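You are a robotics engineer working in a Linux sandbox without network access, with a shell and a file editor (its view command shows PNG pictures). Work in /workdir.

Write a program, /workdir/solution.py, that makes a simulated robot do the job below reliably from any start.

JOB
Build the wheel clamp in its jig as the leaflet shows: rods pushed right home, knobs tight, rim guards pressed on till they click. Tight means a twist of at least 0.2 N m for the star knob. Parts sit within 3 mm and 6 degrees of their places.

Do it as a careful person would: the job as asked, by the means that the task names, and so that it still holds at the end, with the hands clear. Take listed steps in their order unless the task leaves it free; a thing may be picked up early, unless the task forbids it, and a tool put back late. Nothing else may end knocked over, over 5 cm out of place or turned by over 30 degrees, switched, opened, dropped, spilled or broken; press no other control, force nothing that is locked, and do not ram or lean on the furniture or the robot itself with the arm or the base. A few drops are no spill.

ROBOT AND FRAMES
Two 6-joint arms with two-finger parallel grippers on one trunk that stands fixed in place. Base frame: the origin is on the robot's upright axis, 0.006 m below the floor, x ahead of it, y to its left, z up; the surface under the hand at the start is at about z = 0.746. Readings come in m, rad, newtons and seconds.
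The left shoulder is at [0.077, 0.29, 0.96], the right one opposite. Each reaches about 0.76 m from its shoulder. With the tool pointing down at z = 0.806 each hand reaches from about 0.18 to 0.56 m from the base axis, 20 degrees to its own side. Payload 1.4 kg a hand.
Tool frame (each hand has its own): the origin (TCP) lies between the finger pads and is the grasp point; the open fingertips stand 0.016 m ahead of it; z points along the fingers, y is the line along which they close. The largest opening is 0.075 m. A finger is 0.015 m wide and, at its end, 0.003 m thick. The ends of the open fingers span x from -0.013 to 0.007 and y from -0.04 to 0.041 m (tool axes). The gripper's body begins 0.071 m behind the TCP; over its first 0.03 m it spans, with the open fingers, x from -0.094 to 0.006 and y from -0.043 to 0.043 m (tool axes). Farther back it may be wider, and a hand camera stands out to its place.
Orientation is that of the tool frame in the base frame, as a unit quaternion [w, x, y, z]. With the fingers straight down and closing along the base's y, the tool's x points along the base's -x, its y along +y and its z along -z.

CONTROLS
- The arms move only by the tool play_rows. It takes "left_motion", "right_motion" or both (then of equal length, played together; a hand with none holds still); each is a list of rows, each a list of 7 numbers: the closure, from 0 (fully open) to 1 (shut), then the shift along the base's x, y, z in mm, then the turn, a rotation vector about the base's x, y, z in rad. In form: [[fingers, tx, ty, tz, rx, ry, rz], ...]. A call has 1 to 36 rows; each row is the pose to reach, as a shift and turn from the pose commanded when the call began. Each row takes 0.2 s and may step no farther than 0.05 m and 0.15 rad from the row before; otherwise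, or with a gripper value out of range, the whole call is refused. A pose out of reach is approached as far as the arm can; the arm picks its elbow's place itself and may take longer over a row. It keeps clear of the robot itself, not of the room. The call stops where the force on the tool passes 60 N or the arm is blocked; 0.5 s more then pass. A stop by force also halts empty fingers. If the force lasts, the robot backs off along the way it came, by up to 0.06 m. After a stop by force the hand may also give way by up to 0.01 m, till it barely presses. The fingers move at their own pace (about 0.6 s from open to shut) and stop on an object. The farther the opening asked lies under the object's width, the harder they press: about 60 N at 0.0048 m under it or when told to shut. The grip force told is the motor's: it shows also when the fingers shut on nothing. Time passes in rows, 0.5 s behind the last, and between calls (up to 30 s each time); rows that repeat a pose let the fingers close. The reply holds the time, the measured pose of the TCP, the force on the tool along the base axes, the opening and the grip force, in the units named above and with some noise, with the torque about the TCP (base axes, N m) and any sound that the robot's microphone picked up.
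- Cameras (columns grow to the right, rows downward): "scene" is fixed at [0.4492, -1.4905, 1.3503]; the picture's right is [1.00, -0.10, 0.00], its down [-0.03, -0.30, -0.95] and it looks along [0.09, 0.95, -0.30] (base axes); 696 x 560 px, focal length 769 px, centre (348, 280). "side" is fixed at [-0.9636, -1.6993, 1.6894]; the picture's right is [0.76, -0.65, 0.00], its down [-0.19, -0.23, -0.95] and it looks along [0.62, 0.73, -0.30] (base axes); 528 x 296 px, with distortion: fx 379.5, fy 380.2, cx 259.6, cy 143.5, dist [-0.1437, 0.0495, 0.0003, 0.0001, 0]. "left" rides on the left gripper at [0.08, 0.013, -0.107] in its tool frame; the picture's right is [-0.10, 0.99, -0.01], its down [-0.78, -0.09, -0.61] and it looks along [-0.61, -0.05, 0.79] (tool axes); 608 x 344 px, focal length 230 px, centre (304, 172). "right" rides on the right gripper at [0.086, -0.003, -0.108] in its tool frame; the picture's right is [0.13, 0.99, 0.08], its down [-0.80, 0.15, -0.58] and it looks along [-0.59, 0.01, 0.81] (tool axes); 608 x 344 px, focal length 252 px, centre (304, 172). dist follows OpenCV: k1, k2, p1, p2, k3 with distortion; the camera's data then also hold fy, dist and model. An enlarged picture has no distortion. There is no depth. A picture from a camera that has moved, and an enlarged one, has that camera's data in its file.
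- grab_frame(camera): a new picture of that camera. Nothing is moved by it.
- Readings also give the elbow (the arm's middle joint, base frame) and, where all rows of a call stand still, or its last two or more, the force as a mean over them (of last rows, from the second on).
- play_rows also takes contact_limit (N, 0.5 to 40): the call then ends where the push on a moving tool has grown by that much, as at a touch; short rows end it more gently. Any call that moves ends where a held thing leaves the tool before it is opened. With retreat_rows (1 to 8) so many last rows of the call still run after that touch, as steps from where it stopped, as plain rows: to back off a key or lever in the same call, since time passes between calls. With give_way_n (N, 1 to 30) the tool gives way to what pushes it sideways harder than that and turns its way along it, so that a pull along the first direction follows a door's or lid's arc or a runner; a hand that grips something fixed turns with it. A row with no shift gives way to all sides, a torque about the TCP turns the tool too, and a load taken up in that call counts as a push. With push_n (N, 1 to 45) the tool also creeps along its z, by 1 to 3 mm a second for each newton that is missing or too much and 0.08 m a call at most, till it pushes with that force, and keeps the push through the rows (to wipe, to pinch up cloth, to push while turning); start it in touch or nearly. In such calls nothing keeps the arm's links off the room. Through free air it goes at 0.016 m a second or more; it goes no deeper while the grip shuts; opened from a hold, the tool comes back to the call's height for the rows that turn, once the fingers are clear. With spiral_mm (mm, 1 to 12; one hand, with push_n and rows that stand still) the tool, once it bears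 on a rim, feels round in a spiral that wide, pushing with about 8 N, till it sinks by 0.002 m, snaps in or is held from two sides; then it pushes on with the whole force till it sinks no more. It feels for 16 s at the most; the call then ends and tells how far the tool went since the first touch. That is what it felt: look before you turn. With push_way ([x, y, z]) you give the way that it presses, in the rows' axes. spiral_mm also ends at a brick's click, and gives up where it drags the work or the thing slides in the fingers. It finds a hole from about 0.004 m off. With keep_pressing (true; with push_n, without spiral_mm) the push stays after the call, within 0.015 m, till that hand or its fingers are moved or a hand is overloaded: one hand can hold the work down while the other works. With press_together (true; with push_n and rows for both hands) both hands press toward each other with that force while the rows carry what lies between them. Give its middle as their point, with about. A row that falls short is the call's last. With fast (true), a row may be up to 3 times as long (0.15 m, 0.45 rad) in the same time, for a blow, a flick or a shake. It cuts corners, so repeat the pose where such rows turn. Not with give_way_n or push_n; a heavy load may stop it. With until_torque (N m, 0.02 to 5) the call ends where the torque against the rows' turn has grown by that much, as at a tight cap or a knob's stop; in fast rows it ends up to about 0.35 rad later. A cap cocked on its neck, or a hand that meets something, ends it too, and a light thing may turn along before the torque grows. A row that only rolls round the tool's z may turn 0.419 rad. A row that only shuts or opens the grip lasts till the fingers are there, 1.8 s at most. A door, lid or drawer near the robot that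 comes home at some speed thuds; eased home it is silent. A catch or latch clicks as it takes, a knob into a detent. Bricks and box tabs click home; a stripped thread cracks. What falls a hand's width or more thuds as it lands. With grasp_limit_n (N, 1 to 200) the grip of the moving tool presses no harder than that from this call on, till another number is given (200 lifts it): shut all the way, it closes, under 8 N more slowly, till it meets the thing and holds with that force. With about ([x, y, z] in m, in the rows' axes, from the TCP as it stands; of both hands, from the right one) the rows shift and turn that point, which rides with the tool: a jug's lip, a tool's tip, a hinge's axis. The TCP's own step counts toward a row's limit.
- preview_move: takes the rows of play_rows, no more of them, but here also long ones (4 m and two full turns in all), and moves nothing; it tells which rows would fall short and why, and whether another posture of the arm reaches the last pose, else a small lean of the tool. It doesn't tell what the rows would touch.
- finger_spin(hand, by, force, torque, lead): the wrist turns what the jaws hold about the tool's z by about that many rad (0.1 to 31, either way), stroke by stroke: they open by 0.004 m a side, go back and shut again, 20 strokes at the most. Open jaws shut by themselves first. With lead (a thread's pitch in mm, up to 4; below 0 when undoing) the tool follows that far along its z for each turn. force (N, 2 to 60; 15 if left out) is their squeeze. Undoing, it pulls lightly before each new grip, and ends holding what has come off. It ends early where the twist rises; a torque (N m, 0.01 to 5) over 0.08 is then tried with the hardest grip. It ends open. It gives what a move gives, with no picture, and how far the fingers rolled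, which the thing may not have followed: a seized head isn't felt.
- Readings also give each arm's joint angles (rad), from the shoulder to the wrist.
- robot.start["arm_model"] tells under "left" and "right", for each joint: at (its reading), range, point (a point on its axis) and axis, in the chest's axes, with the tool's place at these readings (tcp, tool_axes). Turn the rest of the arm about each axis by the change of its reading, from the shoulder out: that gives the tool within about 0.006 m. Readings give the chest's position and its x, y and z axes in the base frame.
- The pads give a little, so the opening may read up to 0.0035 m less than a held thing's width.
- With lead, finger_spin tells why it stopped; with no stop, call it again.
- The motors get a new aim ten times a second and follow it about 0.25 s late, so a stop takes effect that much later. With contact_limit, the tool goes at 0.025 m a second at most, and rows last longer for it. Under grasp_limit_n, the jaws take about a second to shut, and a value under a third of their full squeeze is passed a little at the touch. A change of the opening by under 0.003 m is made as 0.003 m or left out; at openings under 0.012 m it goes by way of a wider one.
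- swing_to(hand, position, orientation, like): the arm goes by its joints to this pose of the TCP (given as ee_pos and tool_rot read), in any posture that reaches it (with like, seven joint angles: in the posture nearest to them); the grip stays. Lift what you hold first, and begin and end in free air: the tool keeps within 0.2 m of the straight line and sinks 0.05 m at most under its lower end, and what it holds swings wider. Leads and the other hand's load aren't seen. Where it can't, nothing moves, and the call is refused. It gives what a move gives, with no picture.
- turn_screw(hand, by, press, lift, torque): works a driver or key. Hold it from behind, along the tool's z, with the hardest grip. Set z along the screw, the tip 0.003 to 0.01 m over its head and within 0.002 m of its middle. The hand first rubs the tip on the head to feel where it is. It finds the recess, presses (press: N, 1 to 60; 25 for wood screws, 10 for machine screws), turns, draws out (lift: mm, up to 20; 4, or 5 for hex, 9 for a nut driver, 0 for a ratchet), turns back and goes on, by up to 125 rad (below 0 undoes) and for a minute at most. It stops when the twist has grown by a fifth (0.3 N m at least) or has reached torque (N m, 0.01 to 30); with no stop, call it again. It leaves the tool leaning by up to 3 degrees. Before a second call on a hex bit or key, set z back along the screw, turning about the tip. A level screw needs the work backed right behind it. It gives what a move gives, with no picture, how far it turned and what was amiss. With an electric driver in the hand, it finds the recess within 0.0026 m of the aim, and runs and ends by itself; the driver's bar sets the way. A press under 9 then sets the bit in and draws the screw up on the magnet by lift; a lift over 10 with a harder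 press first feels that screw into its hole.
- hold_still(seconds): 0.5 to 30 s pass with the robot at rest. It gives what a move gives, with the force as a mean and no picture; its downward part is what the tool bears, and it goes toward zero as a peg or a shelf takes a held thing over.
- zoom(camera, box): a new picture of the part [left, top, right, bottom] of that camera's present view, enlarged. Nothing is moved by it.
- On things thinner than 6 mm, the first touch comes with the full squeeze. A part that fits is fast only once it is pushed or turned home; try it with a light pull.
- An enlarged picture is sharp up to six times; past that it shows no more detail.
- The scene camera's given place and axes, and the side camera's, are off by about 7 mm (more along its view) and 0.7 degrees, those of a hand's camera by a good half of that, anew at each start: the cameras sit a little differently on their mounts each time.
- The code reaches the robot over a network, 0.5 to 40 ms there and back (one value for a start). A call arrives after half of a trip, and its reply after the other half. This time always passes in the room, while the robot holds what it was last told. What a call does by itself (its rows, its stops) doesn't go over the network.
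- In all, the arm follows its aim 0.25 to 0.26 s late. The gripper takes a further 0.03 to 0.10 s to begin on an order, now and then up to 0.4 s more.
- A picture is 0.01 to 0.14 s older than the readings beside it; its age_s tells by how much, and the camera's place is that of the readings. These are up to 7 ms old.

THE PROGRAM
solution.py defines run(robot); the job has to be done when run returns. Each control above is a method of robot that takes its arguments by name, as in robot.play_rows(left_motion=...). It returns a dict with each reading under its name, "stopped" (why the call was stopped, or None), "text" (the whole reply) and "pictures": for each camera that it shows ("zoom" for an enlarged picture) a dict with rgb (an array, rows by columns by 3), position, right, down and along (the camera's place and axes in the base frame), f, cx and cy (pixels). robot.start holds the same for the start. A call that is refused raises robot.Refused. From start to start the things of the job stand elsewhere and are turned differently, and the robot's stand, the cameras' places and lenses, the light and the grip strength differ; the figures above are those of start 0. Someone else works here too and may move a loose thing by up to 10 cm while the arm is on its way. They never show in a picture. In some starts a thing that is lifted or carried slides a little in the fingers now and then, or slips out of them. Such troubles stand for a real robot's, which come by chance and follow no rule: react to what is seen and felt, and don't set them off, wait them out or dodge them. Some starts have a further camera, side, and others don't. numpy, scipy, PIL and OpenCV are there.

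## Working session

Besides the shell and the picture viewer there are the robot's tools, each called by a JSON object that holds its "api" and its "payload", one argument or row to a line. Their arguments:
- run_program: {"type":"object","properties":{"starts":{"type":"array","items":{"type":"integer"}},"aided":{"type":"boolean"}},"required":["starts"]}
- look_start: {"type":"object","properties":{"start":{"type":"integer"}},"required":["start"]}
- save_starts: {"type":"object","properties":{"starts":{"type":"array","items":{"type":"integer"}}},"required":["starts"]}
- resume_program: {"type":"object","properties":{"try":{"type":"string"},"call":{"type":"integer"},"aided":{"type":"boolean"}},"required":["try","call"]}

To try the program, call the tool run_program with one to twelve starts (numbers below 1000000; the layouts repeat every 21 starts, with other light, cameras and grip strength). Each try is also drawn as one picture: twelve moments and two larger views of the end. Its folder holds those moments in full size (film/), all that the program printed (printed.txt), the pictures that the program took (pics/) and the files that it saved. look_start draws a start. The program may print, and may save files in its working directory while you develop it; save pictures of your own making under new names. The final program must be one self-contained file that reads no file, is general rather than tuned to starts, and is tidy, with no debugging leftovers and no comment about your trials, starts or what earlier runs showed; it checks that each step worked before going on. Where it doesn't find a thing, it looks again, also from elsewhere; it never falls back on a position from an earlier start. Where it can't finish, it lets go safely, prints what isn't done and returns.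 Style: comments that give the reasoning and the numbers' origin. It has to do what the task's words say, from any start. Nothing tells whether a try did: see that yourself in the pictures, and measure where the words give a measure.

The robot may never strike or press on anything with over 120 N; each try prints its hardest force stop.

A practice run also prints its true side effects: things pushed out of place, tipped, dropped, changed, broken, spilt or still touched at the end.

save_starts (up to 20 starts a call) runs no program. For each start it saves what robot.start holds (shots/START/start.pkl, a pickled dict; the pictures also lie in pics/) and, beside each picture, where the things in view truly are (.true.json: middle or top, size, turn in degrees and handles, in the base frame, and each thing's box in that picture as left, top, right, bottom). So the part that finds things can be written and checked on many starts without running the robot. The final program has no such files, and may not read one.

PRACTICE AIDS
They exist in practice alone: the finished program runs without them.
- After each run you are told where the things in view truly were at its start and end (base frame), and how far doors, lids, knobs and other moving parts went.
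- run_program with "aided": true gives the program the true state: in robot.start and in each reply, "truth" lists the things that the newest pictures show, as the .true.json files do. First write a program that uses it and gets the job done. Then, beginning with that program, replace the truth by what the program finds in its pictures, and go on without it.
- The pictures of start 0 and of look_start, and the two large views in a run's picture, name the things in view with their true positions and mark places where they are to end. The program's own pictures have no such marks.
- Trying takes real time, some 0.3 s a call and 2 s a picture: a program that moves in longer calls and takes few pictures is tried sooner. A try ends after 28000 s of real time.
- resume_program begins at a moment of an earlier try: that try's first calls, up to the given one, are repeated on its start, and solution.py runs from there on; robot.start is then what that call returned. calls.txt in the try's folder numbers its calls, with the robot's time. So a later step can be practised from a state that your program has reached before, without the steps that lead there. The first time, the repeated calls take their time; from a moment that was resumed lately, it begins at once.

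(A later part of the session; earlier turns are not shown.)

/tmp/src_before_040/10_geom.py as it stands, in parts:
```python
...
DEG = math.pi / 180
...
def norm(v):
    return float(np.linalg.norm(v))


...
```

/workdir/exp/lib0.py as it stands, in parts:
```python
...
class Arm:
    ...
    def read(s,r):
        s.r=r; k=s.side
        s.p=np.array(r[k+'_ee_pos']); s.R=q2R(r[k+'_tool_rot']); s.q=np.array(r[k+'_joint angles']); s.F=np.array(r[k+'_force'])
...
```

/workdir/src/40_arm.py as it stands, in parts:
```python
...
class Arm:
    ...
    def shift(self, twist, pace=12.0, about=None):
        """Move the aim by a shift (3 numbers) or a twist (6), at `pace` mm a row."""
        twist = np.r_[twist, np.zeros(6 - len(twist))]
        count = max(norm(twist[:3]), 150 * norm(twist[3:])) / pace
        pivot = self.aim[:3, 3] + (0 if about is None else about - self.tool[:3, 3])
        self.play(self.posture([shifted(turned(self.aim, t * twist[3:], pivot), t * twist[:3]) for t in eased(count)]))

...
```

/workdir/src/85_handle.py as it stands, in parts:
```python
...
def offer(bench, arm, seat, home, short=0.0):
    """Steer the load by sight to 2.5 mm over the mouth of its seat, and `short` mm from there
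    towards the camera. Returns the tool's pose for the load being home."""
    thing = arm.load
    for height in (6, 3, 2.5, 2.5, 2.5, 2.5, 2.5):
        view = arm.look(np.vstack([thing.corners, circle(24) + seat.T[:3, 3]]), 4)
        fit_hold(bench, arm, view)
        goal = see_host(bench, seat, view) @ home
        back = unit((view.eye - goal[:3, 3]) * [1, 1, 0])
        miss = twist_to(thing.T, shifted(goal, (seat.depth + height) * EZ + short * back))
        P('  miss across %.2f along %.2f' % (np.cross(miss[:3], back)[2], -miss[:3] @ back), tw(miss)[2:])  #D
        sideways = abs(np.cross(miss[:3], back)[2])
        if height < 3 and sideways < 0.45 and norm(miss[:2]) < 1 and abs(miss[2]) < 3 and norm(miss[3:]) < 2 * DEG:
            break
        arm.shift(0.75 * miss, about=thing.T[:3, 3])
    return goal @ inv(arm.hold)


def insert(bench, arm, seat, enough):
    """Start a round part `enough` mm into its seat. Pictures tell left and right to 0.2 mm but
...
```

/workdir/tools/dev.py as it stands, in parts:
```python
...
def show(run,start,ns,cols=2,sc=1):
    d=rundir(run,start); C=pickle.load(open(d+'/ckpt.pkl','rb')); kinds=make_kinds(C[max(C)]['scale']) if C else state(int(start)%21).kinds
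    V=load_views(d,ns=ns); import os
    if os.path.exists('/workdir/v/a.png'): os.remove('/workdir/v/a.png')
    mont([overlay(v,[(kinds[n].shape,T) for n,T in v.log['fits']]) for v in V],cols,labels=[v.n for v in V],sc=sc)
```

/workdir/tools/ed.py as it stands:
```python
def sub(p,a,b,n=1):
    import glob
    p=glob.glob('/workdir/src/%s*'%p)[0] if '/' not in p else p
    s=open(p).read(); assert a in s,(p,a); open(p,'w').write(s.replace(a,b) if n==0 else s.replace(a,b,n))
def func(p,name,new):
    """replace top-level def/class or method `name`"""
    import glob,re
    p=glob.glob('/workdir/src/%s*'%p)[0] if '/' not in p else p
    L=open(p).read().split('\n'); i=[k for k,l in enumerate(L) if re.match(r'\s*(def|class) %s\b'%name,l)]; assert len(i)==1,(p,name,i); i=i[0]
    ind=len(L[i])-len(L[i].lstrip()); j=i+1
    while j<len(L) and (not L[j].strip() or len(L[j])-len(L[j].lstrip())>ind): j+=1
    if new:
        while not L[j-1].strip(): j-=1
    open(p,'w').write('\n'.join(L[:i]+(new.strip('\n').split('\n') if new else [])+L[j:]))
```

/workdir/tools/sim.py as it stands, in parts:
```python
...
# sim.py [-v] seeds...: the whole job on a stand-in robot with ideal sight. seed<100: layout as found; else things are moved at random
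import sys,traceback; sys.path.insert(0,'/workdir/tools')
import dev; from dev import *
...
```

```bash
cd /workdir && cat tools/build.py; cat src/68_locate.py src/70_survey.py
```

```text
#!/usr/bin/env python3
# build.py [dev file ...] [RUN:START:CALL ...]: concatenates src/*.py (+ dev hooks, + state blob) into solution.py
import sys,glob,pickle,zlib,base64
s=''.join(open(f).read() for f in sorted(glob.glob('/workdir/src/*.py'))); st=[]
if len(sys.argv)==1: s=''.join(l for l in s.splitlines(True) if not l.rstrip().endswith('#D'))
for f in sys.argv[1:]:
    if f.endswith('.py'): s+='\n\n'+open(f).read(); continue
    r,k,n=f.split(':'); c=pickle.load(open(glob.glob(f'/workdir/runs/*{r}_start{k}/ckpt.pkl')[0],'rb'))[int(n)]
    c['key']=[x/1000 for a in c['arms'][::-1] for x in a['aim'][:3,3]]; st.append(c)
if st: s+='\nBLOB=%r\n'%base64.b64encode(zlib.compress(pickle.dumps(st))).decode()
open('/workdir/solution.py','w').write(s); compile(s,'solution.py','exec'); print(s.count('\n'),'lines')


def levelled(kind, T):
    """A fitted pose, set flat on a face if it is within 5 degrees of that."""
    up = kind.rests[np.argmin(np.abs(kind.rests[:, 2, 2] - T[2, 2])), 2, :3]
    if abs(up[2]) < 0.9:
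        twins = spin(2, [heading(T[2]) - heading(up)]) if kind.round else kind.twins
        T = max(T @ twins, key=lambda twin: twin[2, :3] @ up)
    return turned(T, arc(T[:3, :3] @ up, EZ), apply(T, kind.middle)) if angle(T[2, :3], up) < 5 * DEG else T


def shelves_under(bench, points, within):
    """For each point, the height of the table or of a shelf that is `within` mm of being under it."""
    heights = np.full(len(points), bench.table)
    for other in bench.things:
        if other.name in SHELVES:
            top = bench.table + SHELVES[other.name] * bench.scale
            heights[other.distance(points * [1, 1, 0] + (top - 2) * EZ, 10) < within] = top
    return heights


def grounded(bench, kind, T, eye):
    """A fitted pose, moved along the line of sight onto what the thing lies on. Far from the jig,
    where the arms were measured, a camera's height is off by up to 4 mm."""
    middle = apply(T, kind.middle)
    if kind.name == 'guide rod':
        # Pictures give its height only to some 8 mm, but it lies as low as its supports allow.
        level, along = unit(T[:3, 2] * [1, 1, 0]), np.linspace(*kind.shape.bounds[:, 2], 61)
        slopes = np.linspace(-0.1, 0.1, 101)
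        lows = (shelves_under(bench, middle + along[:, None] * level, -1) - slopes[:, None] * along).max(1)
        rises, most = lows.min(keepdims=True) + kind.shape.bounds[1, 0] - middle[2], 11
        resting = turned(T, arc(T[:3, 2], unit(level + slopes[lows.argmin()] * EZ)), middle)
    else:
        levels = np.r_[bench.table, shelves_under(bench, kind.balls(T)[:, :3], 1)]
        rises, most, resting = levels - apply(T, kind.shape.corners)[:, 2].min(), 6, T
    rise, sight = rises[np.abs(rises).argmin()], unit(eye - middle)
    if abs(rise) > most and rises[0] < 0:
        return T
    return shifted(resting, rise * (sight / sight[2] if sight[2] > 0.6 else EZ))


def right_way_round(bench, T, view):
    """The end bracket's outline is the same both ways round. On one long side it has steel caps,
    which are far brighter than the black face, and on the other bores, which are darker."""
    def brightness(points):
        points = [(side * x, face * HALF_WIDTH['end bracket'], BORE_Z + z) for x, z, _ in points for side in (-1, 1)]
        pixels = view.project(apply(T, np.array(points) * bench.scale))
        x, y = np.clip(np.round(pixels), 0, view.size - 1).astype(int).T
        return view.rgb[y, x].mean() + 8

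    face = np.sign((view.eye - T[:3, 3]) @ T[:3, 1])
    return (brightness(circle(3) + BORE_X * EX) > 1.25 * brightness(circle(3) + 12 * EX)) == (face > 0)


def best_fit(bench, thing, views, reach, fresh=False):
    """The best fit of a thing within `reach` mm of where it is believed to be. With `fresh`, its
    height is not known well, and a small one may also lie on another face."""
    kind, middle, view = thing.kind, thing.middle, views[0]
    others = bench.hulls(thing, middle)
    prior = spread((0.6 * reach, 0.6 * reach, 6 if fresh else 2.5), np.array([1.5, 1.5, 15]) * DEG)
    if kind.name == 'guide rod':
        fits = [fit_rod(kind.shape, thing.T, views, prior, reach, others)]
    else:
        sight = unit(middle - view.eye)
        poses = [shifted(turned(thing.T, turn * reach * DEG * EZ, middle), depth * reach * sight)
                 for depth in (-0.8, -0.4, 0, 0.4, 0.8) for turn in (-0.4, 0, 0.4)]
        for rest in kind.rests if fresh and kind.name not in POCKET_Y else ():
            rest = at(*-apply(rest, kind.middle)[:2]) @ rest
            headings = spin(2, np.arange(0, kind.period(rest), 12 * DEG))
            poses += list(at(*middle[:2], thing.corners[:, 2].min()) @ headings @ rest)
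        starts = sorted((found for T in poses for found in slide(kind.shape, T, view, reach, 2, others, 2)), key=rating)
        fits = [refine(kind.shape, refine(kind.shape, T, views, prior, others, 2).T, views, prior, others, 2, T)
                for T in [thing.T] + [T for _, T in starts[-9:]]]
        # The coarse stage can mistake one ring of a round part for the next, so one fit skips it.
        fits.append(refine(kind.shape, thing.T, views, prior, others))
    if kind.name == 'star knob':
        # The edges of the black rack and holder can pass for a good part of a knob's outline.
        for fit in fits:
            fit.score -= 2 * max(shows_mat(view, kind.shape, fit.T, others) - 0.03, 0)
    fit = max(fits, key=lambda fit: fit.score)
    fit.T = levelled(kind, fit.T)
    if kind.round:
        fit.T[:3, :3] = rot(arc(thing.T[:3, 2], fit.T[:3, 2])) @ thing.T[:3, :3]
    for view in views: view.log['fits'].append((thing.name, fit.T))  #D
    P('  locate', thing.name, '%.2f' % fit.score, fit.count, tw(twist_to(thing.T, fit.T)), 'dz %.1f' % (fit.T - grounded(bench, kind, fit.T, view.eye))[2, 3], terr(Thing(kind, fit.T)))  #D
    return fit


def locate(bench, thing, views, reach, fresh=False):
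    """Measure the pose of a thing; False if it is not there. Steel that mirrors the mat has faint
    edges, so less proof is asked of a claw that is right where it was."""
    fit = best_fit(bench, thing, views, reach, fresh)
    unmoved = thing.name == 'clamp claw' and norm((apply(fit.T, thing.kind.middle) - thing.middle)[:2]) < 5
    if fit.score < FOUND * (0.65 if unmoved else 1):
        return False
    thing.T = grounded(bench, thing.kind, fit.T, views[0].eye) if fresh else fit.T
    return True


# Survey postures: distance of the tool from the arm's base, its lean, and the arm's turns
# outwards (degrees). Together they show each spot within reach in two pictures or more.
SURVEY = ((200, -8, (35, 0, -35)), (300, -5, (-55, -20, 15, 50)), (420, 5, (28, 3, -22, -47)),
          (490, 12, (-25, 10)))
# What is on the bench. Large things come first, so that bits of them are not taken for small ones.
STOCK = {'leaflet': 1, 'holder': 1, 'sliding bracket': 1, 'head carriage': 1, 'rack': 1,
         'guide rod': 2, 'end bracket': 1, 'rim guard': 4, 'clamp claw': 4, 'star knob': 2}


def survey(bench, offset=0):
    views = []
    for arm in bench.arms:
        bench.park(bench.other(arm))
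        for reach, lean, headings in SURVEY:
            for turn in np.sign(arm.base[1, 3]) * np.add(headings, offset) * DEG:
                tools = np.array([arm.base @ spin(2, turn) @ at(r) @ facing(0, (lean + more) * DEG)
                                  for r in range(reach, reach - 200, -25) for more in (0, 8)])
                tools[:, 2, 3] = bench.table + 170
                good = (arm.joints(tools)[1] > 0.05) & (bench.leeway(arm, tools) > 20)
                if good.any():
                    bench.travel(arm, tools[good][0])
                    views.append(arm.look())
    return views


def likeness(sights, used):
    """A cost for lines of sight that are within 40 degrees of those used before."""
    return sum(6 * np.maximum(0.7 - np.linalg.norm(sights - sight, axis=1), 0) for sight in used)


def look_round(bench, points, count):
    """Pictures of a patch of the bench, from sides as unlike as can be."""
    views, middle = [], points.mean(0)
    for _ in range(count):
        used = [unit(view.eye - middle) for view in views]
        arm = bench.face(None, middle[None] + 40 * EZ, lambda sights: likeness(sights, used) - 2 * sights[:, 2])
        views.append(arm.look(points, 30))
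    return views


def side_view(bench, rod, arms, ends, used):
    """A picture of one half of a rod, from the side: it is too long to be seen well all at once."""
    def dislike(sights):
        return 4 * np.abs(sights @ rod.T[:3, 2]) + 6 * np.abs(sights[:, 2] - 0.65) + 2 * likeness(sights, used)

    halves = {end: apply(rod.T, np.linspace(0, end * (rod.shape.bounds[1, 2] + 25), 12)[:, None] * EZ) for end in ends}
    end = min(ends, key=lambda end: min(bench.vantage(arm, rod, halves[end][5:], dislike)[0] for arm in arms or bench.arms))
    view = bench.face(rod, halves[end][5:], dislike, arms).look(halves[end], 35)
    view.end = end
    return view


def inspect_rod(bench, rod, arms=None, views=()):
    """Measure a rod's pose from two sides, till two sightings of its ends agree, or one agrees
    with what was believed. False if it is not there."""
    views, ends = list(views), (-1, 1)
    for _ in range(4):
        views.append(side_view(bench, rod, arms, ends, [-view.T[:3, 2] for view in views]))
        ends = [-views[-1].end]
        if len(views) > 1:
            fit = max((best_fit(bench, rod, [view, views[-1]], 16, fresh=True) for view in views[:-1]),
                      key=lambda fit: (fit.score > FOUND, fit.count, fit.score))
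            if fit.score > FOUND:
                slid = abs((fit.T - rod.T)[:3, 3] @ rod.T[:3, 2])
                rod.T = grounded(bench, rod.kind, fit.T, views[0].eye)
                if fit.count > (slid > 12):
                    return True
    return False


def inspect(bench, thing):
    """Look at a supposed part from one side after another, till a picture bears out the pose
    that those before it gave. False if it is not there."""
    if thing.name == 'guide rod':
        return inspect_rod(bench, thing)
    used = []
    for _ in range(3):
        # The end bracket's way round shows on its long sides.
        liked = 4 * thing.T[:3, 1] if thing.name == 'end bracket' else EZ
        arm = bench.face(thing, thing.marks, lambda sights: likeness(sights, used) - np.abs(sights @ liked))
        view = arm.look(thing.corners, 18)
        used.append(unit(view.eye - thing.middle))
        fit = best_fit(bench, thing, [view], 18, fresh=True)
        if fit.score < FOUND / 2:
            break
        change = apply(fit.T, thing.kind.middle) - thing.middle
        thing.T = grounded(bench, thing.kind, fit.T, view.eye)
        if fit.score > FOUND and norm(change[:2]) < 12 and abs(change[2]) < 6:
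            if thing.name == 'end bracket' and not right_way_round(bench, thing.T, view):
                thing.T = thing.T @ spin(2, math.pi)
            return True
    return False


def register(bench, candidates, tries):
    """Add the first of some candidates to the bench that proves to be there."""
    for thing in itertools.islice(candidates, tries):
        if thing.name in SHELVES:
            thing.T = at(*thing.T[:2, 3], bench.table) @ spin(2, heading(thing.T[:3, 0]))
        with contextlib.suppress(Trouble):
            if not thing.loose or inspect(bench, thing) and not any(clash(thing, other) for other in bench.things):
                bench.things.append(thing)
                return True
    return False


def seek(bench, kind, near=None):
    """Find one more part of a kind, however it lies: round the place `near`, then all over."""
    bench.unseen = UNSEEN
    for attempt in range(near is None, 3):
        if attempt == 0:
            views = look_round(bench, circle(150) + [*near[:2], bench.table], 3)
        else:
            # A black part on a black plate shows only in enlarged pictures.
            views, near = survey(bench, 8 * (-1) ** attempt), None
            for plate in bench.things:
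                if plate.name in ('jig', 'holder', 'rack'):
                    views += look_round(bench, plate.corners, 2)
        if register(bench, Search(bench, views).find(kind, kind.rests, near), 4):
            bench.unseen = 0
            return
    raise Trouble(f'a {kind.name} was not found')


def restock(bench):
    for name, count in STOCK.items():
        while bench.kinds[name].part and sum(thing.name == name for thing in bench.things) < count:
            seek(bench, bench.kinds[name])
    bench.unseen = 0


def take_stock(bench):
    search = Search(bench, survey(bench))
    bench.border = search.mat_border()
    bench.things = [thing for thing in bench.things if thing.name not in STOCK]
    for name, count in STOCK.items():
        # Claws and knobs are laid out upright as a rule; fallen ones are sought if some are missing.
        kind = bench.kinds[name]
        candidates = search.find(kind, kind.rests if name == 'rim guard' else kind.rests[:1])
        for _ in range(count):
            register(bench, candidates, 2)
    restock(bench)
```

```bash
cd /workdir && cat src/80_plan.py
```

```text
# ---------------------------------------------------------------------------------------------
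# Planning. A part can go from one place to another if one arm can hold it in the same grip at
# both. Where no grip serves, it is set down on the way, to be taken anew or by the other hand.
# ---------------------------------------------------------------------------------------------

HOVER = 40.0  # mm over a grip, from where the hand goes straight down
SPARE = (14.0, 7.0)  # how much wider than a part the fingers open: as a rule, and in a tight spot
ROD_HELD = 135.0  # mm of a rod that are pushed in before it is let go: it then lies in two brackets
IN_THE_WAY = 12.0  # the cost of having to move another part first; one move costs about 3
TOO_TIGHT = 1000.0
SMALL_PARTS = ('star knob', 'clamp claw', 'rim guard')  # those that come after the rods
# How far a part may lean when it is let go and still fall onto the intended face: about half
# the angle at which it would tip over.
LEANS = {'rim guard': (0, -10, 10, -20, 20), 'star knob': (0, -8, 8)}


def upwards(T):
    """The way up from a spot; close to the robot's stand it leans away from that."""
    return EZ + np.clip((STAND_HALF[0] + 45 - T[0, 3]) / HOVER, 0, 0.6) * EX


def way_out(tool):
    """The way in which open fingers come off a part: up, unless one of them lies under it."""
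    return -tool[:3, 2] if abs(tool[2, 1]) > 0.7 else upwards(tool)


class Place:
    """A pose for a part, with the shifts from it that the part passes on its way there."""
    fussy = 1  # how much an upright hand and an easy reach are worth
    twins = None  # the turns in which the part may lie there, if not just those that look alike

    def __init__(self, T, way=None, leans=(0,)):
        self.T, self.way, self.leans = T, way or (HOVER * upwards(T), 0 * EZ), leans


class Seat(Place):
    """A part's place in the clamp. It goes `depth` mm into or onto the part in the seat `host`."""
    fussy = 3

    def __init__(self, label, name, T, host, depth, way=None):
        super().__init__(T, way or ((depth + 15) * EZ, 0 * EZ))
        self.label, self.name, self.host, self.depth = label, name, host, depth
        self.thing, self.firm, self.done = None, False, False  # firm: pushed or turned to its stop

    def take(self, thing):
        self.thing, thing.seat = thing, self


def make_seats(bench):
    """The leaflet's steps, in its order. Far holes come first: the hand leans over the near ones."""
    def on(host, x=0.0, y=0.0, z=0.0):
        return (host.T if host else bench.jig.T) @ at(*np.array([x, y, z]) * bench.scale)

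    scale, along = bench.scale, bench.jig.T[:3, 1]
    end, carriage, slider = seats = [
        Seat(name, name, on(None, y=y, z=POCKET_FLOOR), None, (POCKET_TOP - POCKET_FLOOR) * scale)
        for name, y in POCKET_Y.items()]
    sides = (('far', 1), ('near', -1))
    depth = (POCKET_Y[end.name] - POCKET_Y[slider.name] + 2 * HALF_WIDTH[end.name]) * scale
    for word, side in sides:
        T = on(end, side * BORE_X, HALF_WIDTH[end.name] - ROD_HALF, BORE_Z) @ spin(0, 90 * DEG)
        seats.append(Seat(f'{word} guide rod', 'guide rod', T, slider, depth,
                          (-(depth + 15) * along, (ROD_HELD - depth) * along)))
    for host in (carriage, slider):
        seats.append(Seat(f'star knob of the {host.name}', 'star knob', on(host, z=BRACKET_TOP), host,
                          (STUD_TOP - BRACKET_TOP) * scale))
        seats[-1].twins = turns(36)
    claws = [Seat(f'{word} claw of the {host.name}', 'clamp claw',
                  on(host, x=side * EAR_HOLE_X, z=BRACKET_TOP - CLAW_PIN), host, CLAW_PIN * scale)
             for word, side in sides for host in (end, slider)]
    return seats + claws + [Seat(f'rim guard on the {claw.label}', 'rim guard', on(claw, z=CLAW_SHOULDER),
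                                 claw, (CLAW_LENGTH - CLAW_SHOULDER) * scale) for claw in claws]


def short_of(values, wanted, least):
    """A cost that rises from 0 at `wanted` to 1 at `least`. A little below that will do for a
    part that is in the hand already, but not for a plan."""
    share = np.maximum((wanted - values) / (wanted - least), 0)
    return share * np.select([share > 1.3, share > 1], [np.inf, TOO_TIGHT], 1)


def reach_costs(arm, tools, place):
    """How awkward these tool poses are for an arm, all along its way to a place."""
    tilt = np.arccos(np.clip(-tools[..., 2, 2], -1, 1))
    costs = np.where(tilt < 72 * DEG, 0, np.inf)
    for shift in place.way:
        k = costs < np.inf
        costs[k] = np.maximum(costs[k], short_of(arm.joints(shifted(tools[k], shift), 1)[1], 0.3, 0.04))
    return (2 + place.fussy) * costs + place.fussy * ((tilt / (50 * DEG)) ** 2 + (tilt / (56 * DEG)) ** 6)


def room_costs(bench, arm, thing, tools, gap):
    """How tight it is for the hand at these poses round a thing. Fingertips may come right down
    on what is fixed, and within 2.5 mm of its sides. The rest of the hand should keep well clear
    of it, and nothing may touch a loose part."""
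    balls, others = hand_balls(gap, arm.mount), bench.but(thing)
    fingers = balls[:, 2] > -55
    fixed, loose = ([other for other in others if other.movable == flag] for flag in (False, True))
    body = np.minimum(bench.clearance(tools, balls[~fingers], fixed), bench.motor_clearance(arm, tools))
    return (short_of(bench.clearance(shifted(tools, 2.5 * EZ), balls[fingers], fixed), 6, 2.5) + 2 * short_of(body, 14, 1)
            + np.minimum(2 * short_of(bench.clearance(tools, balls, loose, False), 15, 4), IN_THE_WAY))


def sight_costs(bench, arm, thing, tools):
    """A cost for those poses in which something stands between the camera and the fingertips."""
    line = np.pad(np.linspace(arm.mount[:3, 3], PAD, 16)[2:-2], ((0, 0), (0, 1)))
    return 8 * (bench.clearance(tools, line, [other for other in bench.but(thing) if not other.loose], False) < 2)


def mishap_costs(bench, tools):
    """A cost for those poses that are like one in which a step went wrong, so that it is tried otherwise."""
    costs = np.zeros(tools.shape[:-2])
    for T in bench.mishaps:
        near = np.linalg.norm((tools - T)[..., :3, 3] / (30, 30, 2 * HOVER), axis=-1) < 1
        costs += 3 * (near & (np.abs(tools - T)[..., :3, :3].max((-1, -2)) < 12 * DEG))
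    return costs


def best_tools(bench, arm, thing, place, grips):
    """For each grip, the best tool pose at a place, its cost, and how wide to open there."""
    tools, leaning = poses_at(thing.kind, place, grips.poses)
    bound = reach_costs(arm, tools, place) + mishap_costs(bench, tools) + leaning[:, None] + grips.costs / 2
    costs, gaps = np.full(bound.shape, np.inf), np.zeros(bound.shape)
    rank = bound.argsort(0).argsort(0)
    # Room is slow to work out, so poses are tried in order of promise till none can do better.
    for first, last in ((0, 1), (1, 4), (4, 12), (12, 40)):
        for (extra, spare), width in itertools.product(enumerate(SPARE), set(grips.widths)):
            k = (rank >= first) & (rank < last) & (bound + extra + 0.7 < costs.min(0)) & (grips.widths == width)
            if k.any():
                there = shifted(tools[k], place.way[-1])
                new = bound[k] + extra + room_costs(bench, arm, thing, there, width + spare)
                new += sight_costs(bench, arm, thing, there)
                gaps[k] = np.where(new < costs[k], width + spare, gaps[k])
                costs[k] = np.minimum(new, costs[k])
    best = costs.argmin(0), np.arange(len(grips.poses))
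    return tools[best], costs[best], gaps[best]


def poses_at(kind, place, grips):
    """Tool poses for each grip (second axis) and each way that a part may lie or lean at a place."""
    twins = kind.twins if place.twins is None else place.twins
    lying = (place.T @ twins)[:, None] + np.zeros_like(grips)
    middle, floor = apply(place.T, kind.middle), apply(place.T, kind.shape.corners)[:, 2].min()
    poses = []
    for lean in place.leans:
        T = lying.copy()
        if lean:
            axes = (lying @ grips)[..., :3, 1].reshape(-1, 3)
            R = Rotation.from_rotvec(axes * lean * DEG).as_matrix().reshape(*T.shape[:2], 3, 3)
            T[..., :3, :] = R @ shifted(T, -middle)[..., :3, :]
            lowest = (T[..., 2, :3] @ kind.shape.corners[::3].T).min(-1) + T[..., 2, 3]
            T[..., :3, 3] += middle * [1, 1, 0] + (floor - lowest)[..., None] * EZ
        poses.append(T @ grips)
    return np.vstack(poses), np.repeat(np.abs(place.leans) / 15, len(twins))


class Grasps:
    """For each arm and each grip, the best tool pose at a place, its cost and its opening."""

    def __init__(self, bench, thing, place, grips=None):
        self.place, self.grips = place, grips or thing.kind.grips
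        self.tools, self.costs, self.gaps = map(np.array, zip(*(
            best_tools(bench, arm, thing, place, self.grips) for arm in bench.arms)))


class Move:
    """One carry of a thing, as the first of those that cost `cost` in all. With no end given, it
    is laid wherever that is easiest once it is in the hand."""

    def __init__(self, bench, thing, start, end=None, cost=None):
        costs = start.costs + (end.costs if end else 0)
        a, g = np.unravel_index(costs.argmin(), costs.shape)
        self.thing, self.arm, self.place = thing, bench.arms[a], end and end.place
        self.cost, self.gap = costs.min() if cost is None else cost, start.gaps[a, g]
        self.pick, self.put = start.tools[a, g], end and end.tools[a, g]
        self.rough, self.drags = start.grips is thing.kind.rough, start.grips is thing.kind.drags

    def room(self, bench, other):
        """How far another thing stays from the hand and from what it carries."""
        def leaving(tool):
            tools = np.array([shifted(tool, share * HOVER * way_out(tool)) for share in (0, 0.5, 1)])
            return bench.clearance(tools, hand, [other], False).min()

        hand = hand_balls(self.gap, self.arm.mount)
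        if self.place is None:
            return leaving(self.pick)
        path = np.array([shifted(self.put, shift) for shift in np.linspace(*self.place.way, 20)])
        return min(leaving(self.pick), bench.clearance(path, self.laden, [other], False).min(), leaving(path[-1]))

    @property
    def laden(self):
        return np.vstack([hand_balls(self.gap, self.arm.mount), self.thing.kind.balls(inv(self.pick) @ self.thing.T)])

    def blocker(self, bench):
        return next((other for other in bench.but(self.thing) if other.movable and self.room(bench, other) < 3.9), None)


def free_places(bench, thing, rests, waiting=None):
    """Places on the mat, well clear of everything, of the way that the rods have to go, and of
    the move that is `waiting` for this thing to make room. Those near both arms come first."""
    grid = np.stack(np.meshgrid(range(100, 900, 10), range(-800, 801, 10), [bench.table + 3], indexing='ij'), -1)
    spots, kind = grid.reshape(-1, 3), thing.kind
    room = np.min([bench.on_mat(spots) / 2.5] + [other.distance(spots, 150) for other in bench.but(thing)], 0)
    if thing.name in SMALL_PARTS and any(seat.name == 'guide rod' and not seat.done for seat in bench.seats):
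        across, along, _ = apply(inv(bench.jig.T), spots).T
        room = np.minimum(room, np.maximum(np.abs(across) - 75, along))
    far = np.sort([np.linalg.norm((spots - arm.base[:3, 3])[:, :2], axis=1) for arm in bench.arms], 0)
    places = []
    for rest in rests:
        rest = at(*-apply(rest, kind.middle)[:2]) @ rest
        for lying in spin(2, heading(bench.jig.T[:3, 0]) + np.arange(0, kind.period(rest), 45 * DEG)) @ rest:
            steps = np.unique(np.round(kind.balls(lying)[:, :2] / 10).astype(int) @ [grid.shape[1], 1])
            least = room.take(np.arange(len(spots))[:, None] + steps, mode='clip').min(1)
            merits = np.where((least > 12) & (far[0] < 620), np.minimum(least, 45) - far[1] / 15, -np.inf)
            for _ in range(12):
                if merits.max() > -np.inf:
                    spot = spots[merits.argmax()]
                    merits[np.linalg.norm(spots - spot, axis=1) < 80] = -np.inf
                    T = shifted(lying, spot - 3 * EZ)
                    if (bench.clearance(T[None], kind.balls(), bench.but(thing), False)[0] > 8
                            and (not waiting or waiting.room(bench, Thing(kind, T)) > 15)):
                        places.append(Place(T, leans=LEANS.get(thing.name, (0,))))
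    return places


def carry_costs(starts, ends):
    """The cost of one carry from each of the starts to each of the ends."""
    first, last = (np.array([grasps.costs.ravel() for grasps in some]) for some in (starts, ends))
    here, there = (np.array([grasps.place.T[:3, 3] for grasps in some]) for some in (starts, ends))
    return 3 + (first[:, None] + last).min(2) + np.linalg.norm(here[:, None] - there, axis=2) / 500


def square_moves(bench, things, seat, waiting):
    """First moves in a square grip: straight to the seat, or if that is hard by way of other places."""
    starts = {thing: Grasps(bench, thing, Place(thing.T)) for thing in things}
    goals = {thing: Grasps(bench, thing, seat) for thing in things} if seat else {}
    moves = [Move(bench, thing, starts[thing], goal, carry_costs([starts[thing]], [goal])[0, 0])
             for thing, goal in goals.items()]
    thing, kind = min(things, key=lambda thing: starts[thing].costs.min()), things[0].kind
    for rests, enough in ((kind.rests[:1], 9), (kind.rests, 25)):
        if min((move.cost for move in moves), default=np.inf) < enough or starts[thing].costs.min() >= TOO_TIGHT:
            break
        places = free_places(bench, thing, rests, waiting)
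        if not places:
            continue
        puts = [Grasps(bench, thing, place) for place in places]
        if seat is None:
            onward = 2 * np.array([cost_when_due(bench, thing, place.T) for place in places])
        else:
            picks = [Grasps(bench, thing, Place(place.T)) for place in places] if kind.name in LEANS else puts
            onward, between = carry_costs(picks, [goals[thing]])[:, 0], carry_costs(picks, puts)
            for _ in range(3):
                onward = np.minimum(onward, (between + onward).min(1))
        totals = carry_costs([starts[thing]], puts)[0] + onward
        moves.append(Move(bench, thing, starts[thing], puts[totals.argmin()], totals.min()))
    return moves


def pinned(bench, thing):
    """Whether a thing lies under another, such as a bracket's ear, and cannot go straight up."""
    lifted = np.array([shifted(thing.T, height * EZ) for height in range(30, 100, 10)])
    return bench.clearance(lifted, thing.kind.balls(), [other for other in bench.things if other.seat], False).min() < 3


def way_from_under(bench, thing):
    """The shortest free shift, just off the ground, after which a thing can go up; or None."""
    for way in np.vstack([circle(length, 5, 12) for length in (20, 35, 50)]):
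        path = np.array([shifted(thing.T, share * way) for share in (0.4, 0.7, 1)])
        if (bench.clearance(path, thing.kind.balls(), bench.but(thing), False).min() > 1
                and not any(pinned(bench, Thing(thing.kind, T)) for T in path[1:])):
            return way
    return None


def when_due(bench, thing):
    """The bench as it will be when a part's turn comes, with the clamp built that far."""
    turn = max(k for k, seat in enumerate(bench.seats) if seat.name == thing.name)
    later = copy.copy(bench)
    later.things = ([other for other in bench.things if not other.kind.part]
                    + [Thing(bench.kinds[seat.name], seat.T, seat) for seat in bench.seats[:turn]])
    return later


def cost_when_due(bench, thing, T):
    """How hard a part would be to take from this pose when its turn comes."""
    later = when_due(bench, thing)
    return TOO_TIGHT if pinned(later, Thing(thing.kind, T)) else Grasps(later, thing, Place(T)).costs.min()


def aim_drag(bench, move):
    """Choose the way in which a thing is slid, or a rod rolled, to where it is easier to take.
    False if that way is barred, or no grip serves at its end either."""
    def taking(way):
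        return min(Grasps(bench, thing, Place(shifted(thing.T, way)), grips).costs.min() + extra
                   for grips, extra in ((thing.kind.grips, 0), (thing.kind.rough, 10)) if len(grips.poses))

    def room(way):
        path = np.array([shifted(move.pick, share * way) for share in np.linspace(0, 1, 9)])
        return bench.clearance(path, move.laden, [other for other in bench.things if not other.loose], False)

    def barred(way):
        off_mat = min(bench.on_mat(thing.corners).min(), 15) - bench.on_mat(thing.corners + way).min()
        return max(min(room(way)[0], 3) - room(way).min(), off_mat, 0)

    def dislike(way):
        return (min(taking(way), 50) + 30 * pinned(bench, Thing(thing.kind, shifted(thing.T, way))) - room(way).mean()
                + 100 * barred(way) - 100 * min(move.arm.joints(shifted(move.pick, way))[1], 0.6))

    thing = move.thing
    ways = unit(np.cross(thing.T[:3, 2], [EZ, -EZ])) if thing.name == 'guide rod' else circle(1, 0, 16)
    # A knob should come so near that it is within reach even if it falls over.
    lengths = (80, 55, 30) if thing.name == 'star knob' else (40, 25, 15)
    way = min((length * way for length in lengths for way in ways), key=dislike)
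    move.place, move.put = Place(shifted(thing.T, way), (-way, 0 * EZ)), shifted(move.pick, way)
    return taking(way) < TOO_TIGHT and barred(way) < 2


def plan(bench, things, seat=None, waiting=None):
    """The first move of the easiest way to get one of the things to the seat, or just aside."""
    for thing in things:
        thing.T = grounded(bench, thing.kind, thing.T, thing.middle + EZ)
    kind = things[0].kind
    free = [thing for thing in things if not pinned(bench, thing) or way_from_under(bench, thing) is not None]
    free = free or ([] if len(kind.drags.poses) else things)
    moves = square_moves(bench, free, seat, waiting) if free else []
    for some, grips in ((free, kind.rough), (things, kind.drags)):
        if len(grips.poses) and not any(move.cost < TOO_TIGHT for move in moves):
            moves += [Move(bench, thing, Grasps(bench, thing, Place(thing.T), grips)) for thing in some]
    if not any(move.cost < np.inf for move in moves):
        raise Lost(things[0], 'lies where no grip serves')
    best = min(moves, key=lambda move: move.cost)
    if best.drags and not aim_drag(bench, best):
        # Then a grip that is only a little too tight is the better try.
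        return min(moves, key=lambda move: move.cost + 5 * TOO_TIGHT * move.drags)
    return best
```

```bash
cd /workdir && tools/lg 051 46 268 330 "" 170 | cut -c1-170 | head -90
```

```text
[269] hold 0.42 218 [0.04 0. -0.05 -0. 0.02 -0.01] gap 34.7
[269] host 0.46 93 [1.5 3.77 4.08 -0.09 0.01 0.49] jig
[269] miss across -0.17 along 1.18 [1.01 -0.41 0.06 0.25]
[271] hold 0.41 218 [0.04 0.05 0.01 0.03 0.06 -0.07] gap 34.7
[271] host 0.44 110 [-0.52 4.23 3.04 -0.15 0.15 0.37] jig
[271] miss across 1.74 along -2.83 [-4.59 0.17 0.37 -0.36]
[273] hold 0.43 218 [-0.07 -0.04 0.03 -0.05 -0.06 0.08] gap 34.7
[273] host 0.50 94 [1.58 3.19 4.27 -0.12 -0.03 0.44] jig
[273] miss across -2.24 along 0.78 [2.04 -0.11 -0.04 -0.09]
[275] hold 0.42 217 [0.02 0.01 -0.03 -0.01 0.03 0. ] gap 34.7
[275] host 0.54 91 [0.67 3.49 2.93 -0.06 0.09 0.39] jig
[275] miss across 0.11 along -1.53 [-3.16 0.32 0.37 -0.17]
[277] hold 0.55 274 [4.03 0.11 4.26 -0.08 9.5 -0.12] gap 34.7
[277] host 0.26 156 [-1.12 2.25 2.03 0.58 -0.56 0.16] jig
[277] miss across -3.38 along 1.59 [3.72 1.11 -9.29 -0.52]
[278] lower above 5.4 behind -13.2 [5.9 -6.8 -5.7] [-6.82 3.89]
[279] lower above 3.2 behind -10.0 [-0.9 0.4 -1.2] [-6.22 3.79]
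[280] lower above 2.7 behind -7.4 [1.2 -0.1 -0.3] [-5.92 3.79]
[281] lower above 2.2 behind -5.1 [-0.2 1.7 -0.4] [-4.52 4.29]
[282] lower above 2.3 behind -2.7 [0.1 -1.1 2.8] [-2.52 4.49]
[283] lower above 1.6 behind -1.1 [-5. 5.3 4.4] [-2.12 4.69]
[284] lower above 1.5 behind 0.4 [-3.5 5.1 2.9] [-1.72 4.59]
[285] lower above 1.5 behind 2.0 [-4.6 5.6 5. ] [-0.32 4.89]
[286] lower above 1.4 behind 3.4 [-5.3 5.4 5.6] [0.58 5.29]
[287] lower above 1.2 behind 4.7 [-4.8 6.3 6.3] [1.78 5.09]
[288] lower above 0.8 behind 5.8 [-1.8 2.6 9. ] [1.78 4.99]
[289] lower above 0.5 behind 7.0 [-3.2 3.2 9.3] [1.98 5.39]
[290] lower above 0.4 behind 8.4 [-3.8 2.6 10.4] [1.68 5.19]
[294] host 0.58 83 [-0.86 1.74 2.8 -0.09 0.1 0.08] jig
[294] seated 0.18 [2.54 0.25 7.75 0.39 -3.74 -0.19] None
[296] host 0.56 130 [0.35 2.36 1.34 -0.02 0.03 0.19] jig
[296] seated 0.26 [4.45 2.17 4.32 -0.47 -5.39 3.52] None
[298] host 0.71 140 [1.38 2.37 0.62 -0.13 -0.02 -0.07] jig
[298] seated 0.28 [0.68 -0.34 2.69 -0.73 -5.68 4.4 ] None
[298] TROUBLE a sliding bracket is not in its seat
[307] locate sliding bracket 0.62 358 [-1.75 -2.61 1.01 0.2 3.66 0.13] dz 0.0 None
[307] move sliding bracket [550. -109. 813.] right 3.7 20 20 to sliding bracket
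[309] locate sliding bracket 0.63 355 [1.76 0.29 -3.09 0. 0. -0.32] dz 0.0 None
[312] locate sliding bracket 0.57 322 [-0.46 0.7 0.94 0. -0. 0.11] dz 0.0 None
[314] locate sliding bracket 0.52 325 [-0.2 1.07 0.19 0. -0. 0.11] dz 0.0 None
[320] hold 0.47 273 [0.61 -0.09 -0.83 -0.12 -2.86 -0.23] gap 34.7
[322] hold 0.47 272 [-0.05 0.02 0.02 -0.19 -0.03 0.09] gap 34.7
[323] hold 0.49 272 [0.03 -0.06 -0.07 0.25 0. -0.08] gap 34.7
[323] host 0.64 85 [-1.43 1.04 1.26 0.01 -0.28 -0.07] jig
[323] miss across 2.93 along 1.68 [-6.07 0.41 -0.85 0.11]
[325] hold 0.49 273 [-0. 0.01 -0.02 0.13 0.01 -0.07] gap 34.7
[325] host 0.65 90 [-1.67 1.7 1.06 -0.07 -0.28 0.09] jig
[325] miss across 2.18 along 1.16 [-3.61 0.42 -0.59 0.1 ]
[327] hold 0.48 273 [0.05 0.01 0.03 0.02 0.08 -0.02] gap 34.7
[327] host 0.61 102 [-1.31 2.23 2.63 -0.06 -0.25 0.15] jig
[327] miss across 1.20 along 2.63 [3.44 0.15 -0.37 0.03]
[329] hold 0.50 273 [-0.06 -0.05 -0.06 0.11 -0.07 -0.01] gap 34.7
[329] host 0.61 102 [-0.2 1.67 1.17 0.01 0.15 0.36] jig
[329] miss across -1.08 along -2.04 [-4.25 -0.01 0.89 0.21]
```

```bash
cd /workdir && tools/lg 051 47 1080 1120 "" 170 | cut -c1-170 | head -50; echo; tools/lg 051 45 132 150 "" 170 | cut -c1-170 | head -20
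```

```text
[1080] press 10 [2.3 2. 9.6] False
[1081] press 16 [3.9 1.6 16.1] False
[1083] press 22 [2.2 -0.7 19.8] False
[1085] press 28 [0.5 -1.4 21. ] False
[1087] press 34 [0.1 -2.9 23. ] False
 #1089 play_rows ['heard: snap', 'stopped in row 4 (right hand): the arm was blocked; the commanded pose is now the measured one']
[1089] press 40 [-1.6 -3.7 6.8] True
[1094] host 0.60 241 [-2.58 -0.48 1.1 0.5 0.42 0.3 ] slidi
[1094] seated 0.55 [0.37 1.06 0.02 -0.72 -0.26 0.06] None
[1094] CKPT rim guard on the far claw of the sliding bracket
[1094] move rim guard [350. -186. 761.] left 10.7 50 40 to rim guard on the near claw of the end bracket
[1095] TROUBLE the right arm did not get there (it fell short)
[1095] move rim guard [350. -186. 761.] left 10.7 50 40 to rim guard on the near claw of the end bracket
[1097] locate rim guard 0.70 262 [0.69 1.1 2.66 -0. 0. -0.12] dz 2.7 None
[1099] locate rim guard 0.69 263 [0.5 0.55 -0.14 0. 0. 0.09] dz 2.5 None
[1101] locate rim guard 0.64 267 [0.04 0.07 0.15 0. 0. 0.03] dz 2.7 None
[1105] hold 0.67 224 [-0.6 0.01 -0.1 -0.06 0.81 -0.07] gap 16.8
[1108] hold 0.72 227 [0.21 -0.06 -0.07 0.29 0.66 0.24] gap 16.8
[1109] hold 0.72 227 [0.01 0.01 -0.04 -0.02 -0.02 -0. ] gap 16.8
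[1109] host 0.72 162 [0.05 2.22 2.39 -0.28 -0.06 0.09] end b
[1109] miss across -0.33 along 0.96 [-7.97 -0.9 0.4 0.01]
[1111] hold 0.71 224 [-0.07 0.08 -0.08 -0.37 -0.56 -0.26] gap 16.8
[1111] host 0.73 170 [0.08 2.02 2.33 -0.22 -0.03 0.11] end b
[1111] miss across -0.76 along -0.63 [-4.55 -0.01 0.06 -0.09]
[1113] hold 0.72 227 [0.07 -0.09 0.07 0.28 0.53 0.29] gap 16.8
[1113] host 0.73 169 [-0.06 2.2 2.3 -0.2 -0.08 0.11] end b
[1113] miss across 0.01 along 0.15 [-1.66 -0.49 -0.28 -0.03]
[1114] @ -0.06 -0.94 -1.10 behind 1.5 [-0.8 0.3 1.5]
[1115] @ -0.12 0.51 -4.28 behind 0.3 [1. -0.6 0.9]
[1116] @ -0.32 1.06 -5.66 behind 0.9 [1.7 -1.3 0. ]
[1117] @ -1.40 -0.92 -10.36 pushed [0.5 -0.6 5.5]
[1119] press 10 [0.6 -0.6 11.3] False
[1120] press 16 [-4.1 -0.3 18.1] False

[132] locate clamp claw 0.50 318 [-0.75 0.99 1.78 0.32 0.45 0. ] dz 1.5 None
[134] locate star knob 0.70 293 [-0.85 -0.57 0.93 0.24 0.59 0.05] dz 0.5 None
[136] locate star knob 0.58 315 [-0.13 1.56 -2.26 -0.89 1.76 -1.02] dz -1.7 None
[136] CKPT stock
[136] move star knob [666. -66. 766.] right 9.9 53 45 to [390. -160. 751.]
[139] locate star knob 0.52 300 [2.69 -4.68 0.1 0. 0. 0.07] dz 0.1 None
[142] locate star knob 0.55 300 [-1.55 0.99 0.15 -0. 0. -0.16] dz 0.3 None
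[144] locate star knob 0.43 268 [-0.49 2.61 1.13 0. -0. -6.61] dz 1.4 None
[144] TROUBLE out of the right arm's reach
[146] move star knob [667. -67. 766.] right 10.7 50 42 to [360. -160. 751.]
[148] locate star knob 0.50 285 [1.1 -3.37 1.07 0. -0. 6.23] dz 1.1 None
[148] move star knob [668. -70. 766.] right 13.1 53 45 to [390. -160. 751.]
[150] locate star knob 0.50 300 [-0.68 3.09 0.24 0. -0. 0.58] dz 0.2 None
```

```bash
cd /workdir && cat > /tmp/e1.py <<'EOF'
import sys; sys.path.insert(0,'/workdir/tools')
from ed import *
sub('85_',"    for height in (6, 3, 2.5, 2.5, 2.5, 2.5, 2.5):\n","    for attempt, height in enumerate([6, 3] + 9 * [2.5]):\n")
sub('85_',"""        arm.shift(0.75 * miss, about=thing.T[:3, 3])
""","""        arm.shift(0.75 * miss, about=thing.T[:3, 3])
        # Friction may keep it from getting any nearer, but a slip in the fingers is worth more tries.
        if attempt > 5 and norm(miss[3:]) < 3 * DEG:
            break
""")
s=open('/workdir/src/10_geom.py').read()
if not s.startswith('"""'):
    open('/workdir/src/10_geom.py','w').write('''"""Build the wheel clamp in its jig, in the leaflet's order: end bracket, carriage, sliding
bracket, two rods, two star knobs, four claws and four rim guards.

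Things are found by fitting models of their edges to the hand cameras' pictures. The arms are first
calibrated on the jig and the bench is surveyed. Then each part is fetched, regripped or passed to
the other hand by way of the table where need be, steered into its seat by sight, and checked
there. A step that goes wrong is begun anew from what the cameras show.
"""

'''+s)
EOF
python3 /tmp/e1.py; sed -n 1,12p tools/sim.py | cut -c1-220; tail -25 tools/sim.py | cut -c1-260
```

```text
#!/usr/bin/env python3
# sim.py [-v] seeds...: the whole job on a stand-in robot with ideal sight. seed<100: layout as found; else things are moved at random
import sys,traceback; sys.path.insert(0,'/workdir/tools')
import dev; from dev import *
G=dev.__dict__; V='-v' in sys.argv; OUT=[]
class Refused(Exception): pass
class Fake:
    def __init__(s,b): s.b=b; s.cmd={a.side:a.aim.copy() for a in b.arms}; s.gap={a.side:a.gap for a in b.arms}; s.t=0; s.n=0
    def play_rows(s,**k):
        b=s.b; arm=next(a for a in b.arms if a.side+'_motion' in k); rows=np.array(k[arm.side+'_motion']); c=s.cmd[arm.side]
        Ts=np.array([c]+[nudged(c,r[1:]) for r in rows]); s.t+=.5+.2*len(rows); s.n+=1
        for A,B in zip(Ts,Ts[1:]):
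    global RNG,ALL
    b=state(seed%20 if seed%20!=18 else 8); b.unseen=0; RNG=np.random.default_rng(seed) if seed>=100 else None
    for t in b.things:
        if t.name in('holder','rack'): t.T=at(*t.T[:2,3],b.table)@spin(2,heading(t.T[:3,0]))
        if t.loose: t.T=grounded(b,t.kind,t.T,t.middle+EZ)
    if RNG:
        o=state(RNG.integers(20))
        for a,c in zip(b.arms,o.arms): a.errors,a.told_mount=c.errors,c.told_mount
        for t in b.things:
            if t.loose and RNG.random()<.6: t.T=scatter(b,t,RNG,drop=t.name=='rim guard')
    R=Fake(b); ALL=list(b.things)
    for a in b.arms: a.robot=R
    return b
if __name__=='__main__':
  for seed in [int(a) for a in sys.argv[1:] if a[0]!='-']:
    OUT.clear(); t0=time.time(); b=make(seed); res='ok'
    try:
        with contextlib.suppress(Trouble): persist(10,fetch_early,b,[])
        for seat in b.seats: OUT.append('|'); persist(8,build_in,b,seat)
    except Exception as e:
        res='FAIL'
        if not isinstance(e,Trouble): traceback.print_exc()
        pickle.dump(dict(table=b.table,scale=b.scale,border=b.border,unseen=0,things=[(t.name,t.T,t.seat and b.seats.index(t.seat)) for t in b.things],arms=[dict(errors=a.errors,told_mount=a.told_mount,aim=a.aim,opening=a.opening,hold=a.hold,load=a.load and b.
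    bad=[o for o in OUT if o[0]=='!' or '[' in o or o.startswith('shove') or o[0]=='{' and int(o[1:-1])<14]
    print(seed,res,'%.0fs/%.0fs'%(time.time()-t0,b.arms[0].robot.t),' '.join(OUT if '-a' in sys.argv else dict.fromkeys(bad)),flush=True)
```

```bash
cd /workdir && OMP_NUM_THREADS=1 timeout 570 tools/sim.py 141 142 143 158 101 173 174 2>&1 | cut -c1-420
```

```text
141 FAIL 24s/709s !hidden end bracket 0.24@grasp>locate !hidden end bracket 0.21@grasp>locate !T<no camera can get near enough>
142 ok 69s/851s !host hidden 0.2@set_bracket>offer !hit sliding bracket -1@shift
143 FAIL 23s/674s !T<a star knob lies where no grip serves> !hit sliding bracket -2@make_room>put_down>let_go>set_gap
158 FAIL 20s/561s !T<no camera can get near enough>
101 FAIL 23s/677s !T<no camera can get near enough>
173 ok 129s/824s !own -2@grasp>travel !own -2@grasp>inspect_rod>side_view>face>travel !own -2@grasp>settle>shift !own -0@grasp>settle>shift
174 FAIL 14s/532s !T<no free way for the right hand>
```

```bash
cd /workdir && for s in 141 158 101 174; do OMP_NUM_THREADS=1 timeout 140 tools/sim.py -a $s 2>&1 | cut -c1-700; done; grep -n "def scatter" -A14 tools/sim.py | cut -c1-240; grep -n "pickle.dump" tools/sim.py | cut -c250-600
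```

```text
141 FAIL 23s/709s knR8+ | brL24+ brL19+ brR14+ brR10+ brL5 (moved) brL10 !hidden end bracket 0.24@grasp>locate !hidden end bracket 0.21@grasp>locate | caL4 | brL9 | roR4 | clR3+ clR3+ roL5 !T<no camera can get near enough> roL5 (moved) roL5 !T<no camera can get near enough> roL5 !T<no camera can get near enough> roL5 !T<no camera can get near enough> roL5 !T<no camera can get near enough> roL5 !T<no camera can get near enough> roL5 !T<no camera can get near enough>
158 FAIL 19s/561s knR3+ | brL5~ brL5 | caL3 | roL4+ brL4 | clR3+ roR3 | roL6 !T<no camera can get near enough> roL6 !T<no camera can get near enough> roL6 (moved) roL6 !T<no camera can get near enough> roL6 !T<no camera can get near enough> roL6 !T<no camera can get near enough> roL6 !T<no camera can get near enough> roL6 !T<no camera can get near enough>
101 FAIL 22s/677s knL7+ | brL5~ brL11+ brL6 | caL4 | brL8 | roR5 | roL0+ clR3+ clR3+ roL6 !T<no camera can get near enough> roL6 !T<no camera can get near enough> roL6 !T<no camera can get near enough> roL6 !T<no camera can get near enough> roL6 !T<no camera can get near enough> roL6 !T<no camera can get near enough> roL6 !T<no camera can get near enough> roL6 !T<no camera can get near enough>
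174 FAIL 14s/532s | brL4 | caL3 | brL6 | clR4+ roR3 | clR3+ roR6 | knR4 {34} | knR4 {34} | clL3 | clR3 | clR4 | clR8 !T<no free way for the right hand> clR8 !T<no free way for the right hand> clR8 !T<no free way for the right hand> clR8 !T<no free way for the right hand> clR8 !T<no free way for the right hand> clR8 !T<no free way for the right hand> clR8 !T<no free way for the right hand> clR8 !T<no free way for the right hand>
52:def scatter(b,t,rng,far=100,drop=False):
53-    for _ in range(200):
54-        T=t.T
55-        if drop and t.name not in POCKET_Y and t.name!='guide rod': T=at(*t.middle[:2],b.table)@spin(2,rng.uniform(0,7))@t.kind.rests[rng.integers(len(t.kind.rests))]
56-        T=shifted(turned(T,rng.uniform(-.3,.3)*EZ),np.r_[unit(rng.normal(size=2))*far*rng.uniform(.3,1),b.table-apply(T,t.shape.corners)[:,2].min()])
57-        h=next(o for o in b.things if o.name=='holder'); loc=apply(inv(h.T),apply(T,t.shape.corners))
58-        if (np.abs(loc[:,:2])<[46,106]).all(): T=shifted(T,7.4*b.scale*EZ)
59-        m=apply(T,t.kind.middle); r=min(norm((m-a.base[:3,3])[:2]) for a in b.arms); r0=min(norm((t.middle-a.base[:3,3])[:2]) for a in b.arms)
60-        if r<max(690,r0) and b.on_mat(apply(T,t.shape.corners)).min()>3 and b.clearance(shifted(T,2*EZ)[None],t.kind.balls(),b.but(t),False)[0]>1.5 and all(o.distance(apply(T,t.shape.corners)+z*EZ,30).min()>6 for o in b.but(t) if o.loose
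61-    return t.T
62-_grasp=grasp
63-def grasp_(b,m):
64-    if RNG and m.thing.loose and RNG.random()<.06: m.thing.gone=scatter(b,m.thing,RNG,drop=RNG.random()<.5); OUT.append('(moved)')
65-    return _grasp(b,m)
66-def see_host_(b,seat,v):
d=a.load and b.things.index(a.load)) for a in b.arms]),open(f'/tmp/fail{seed}.pkl','wb'))
```

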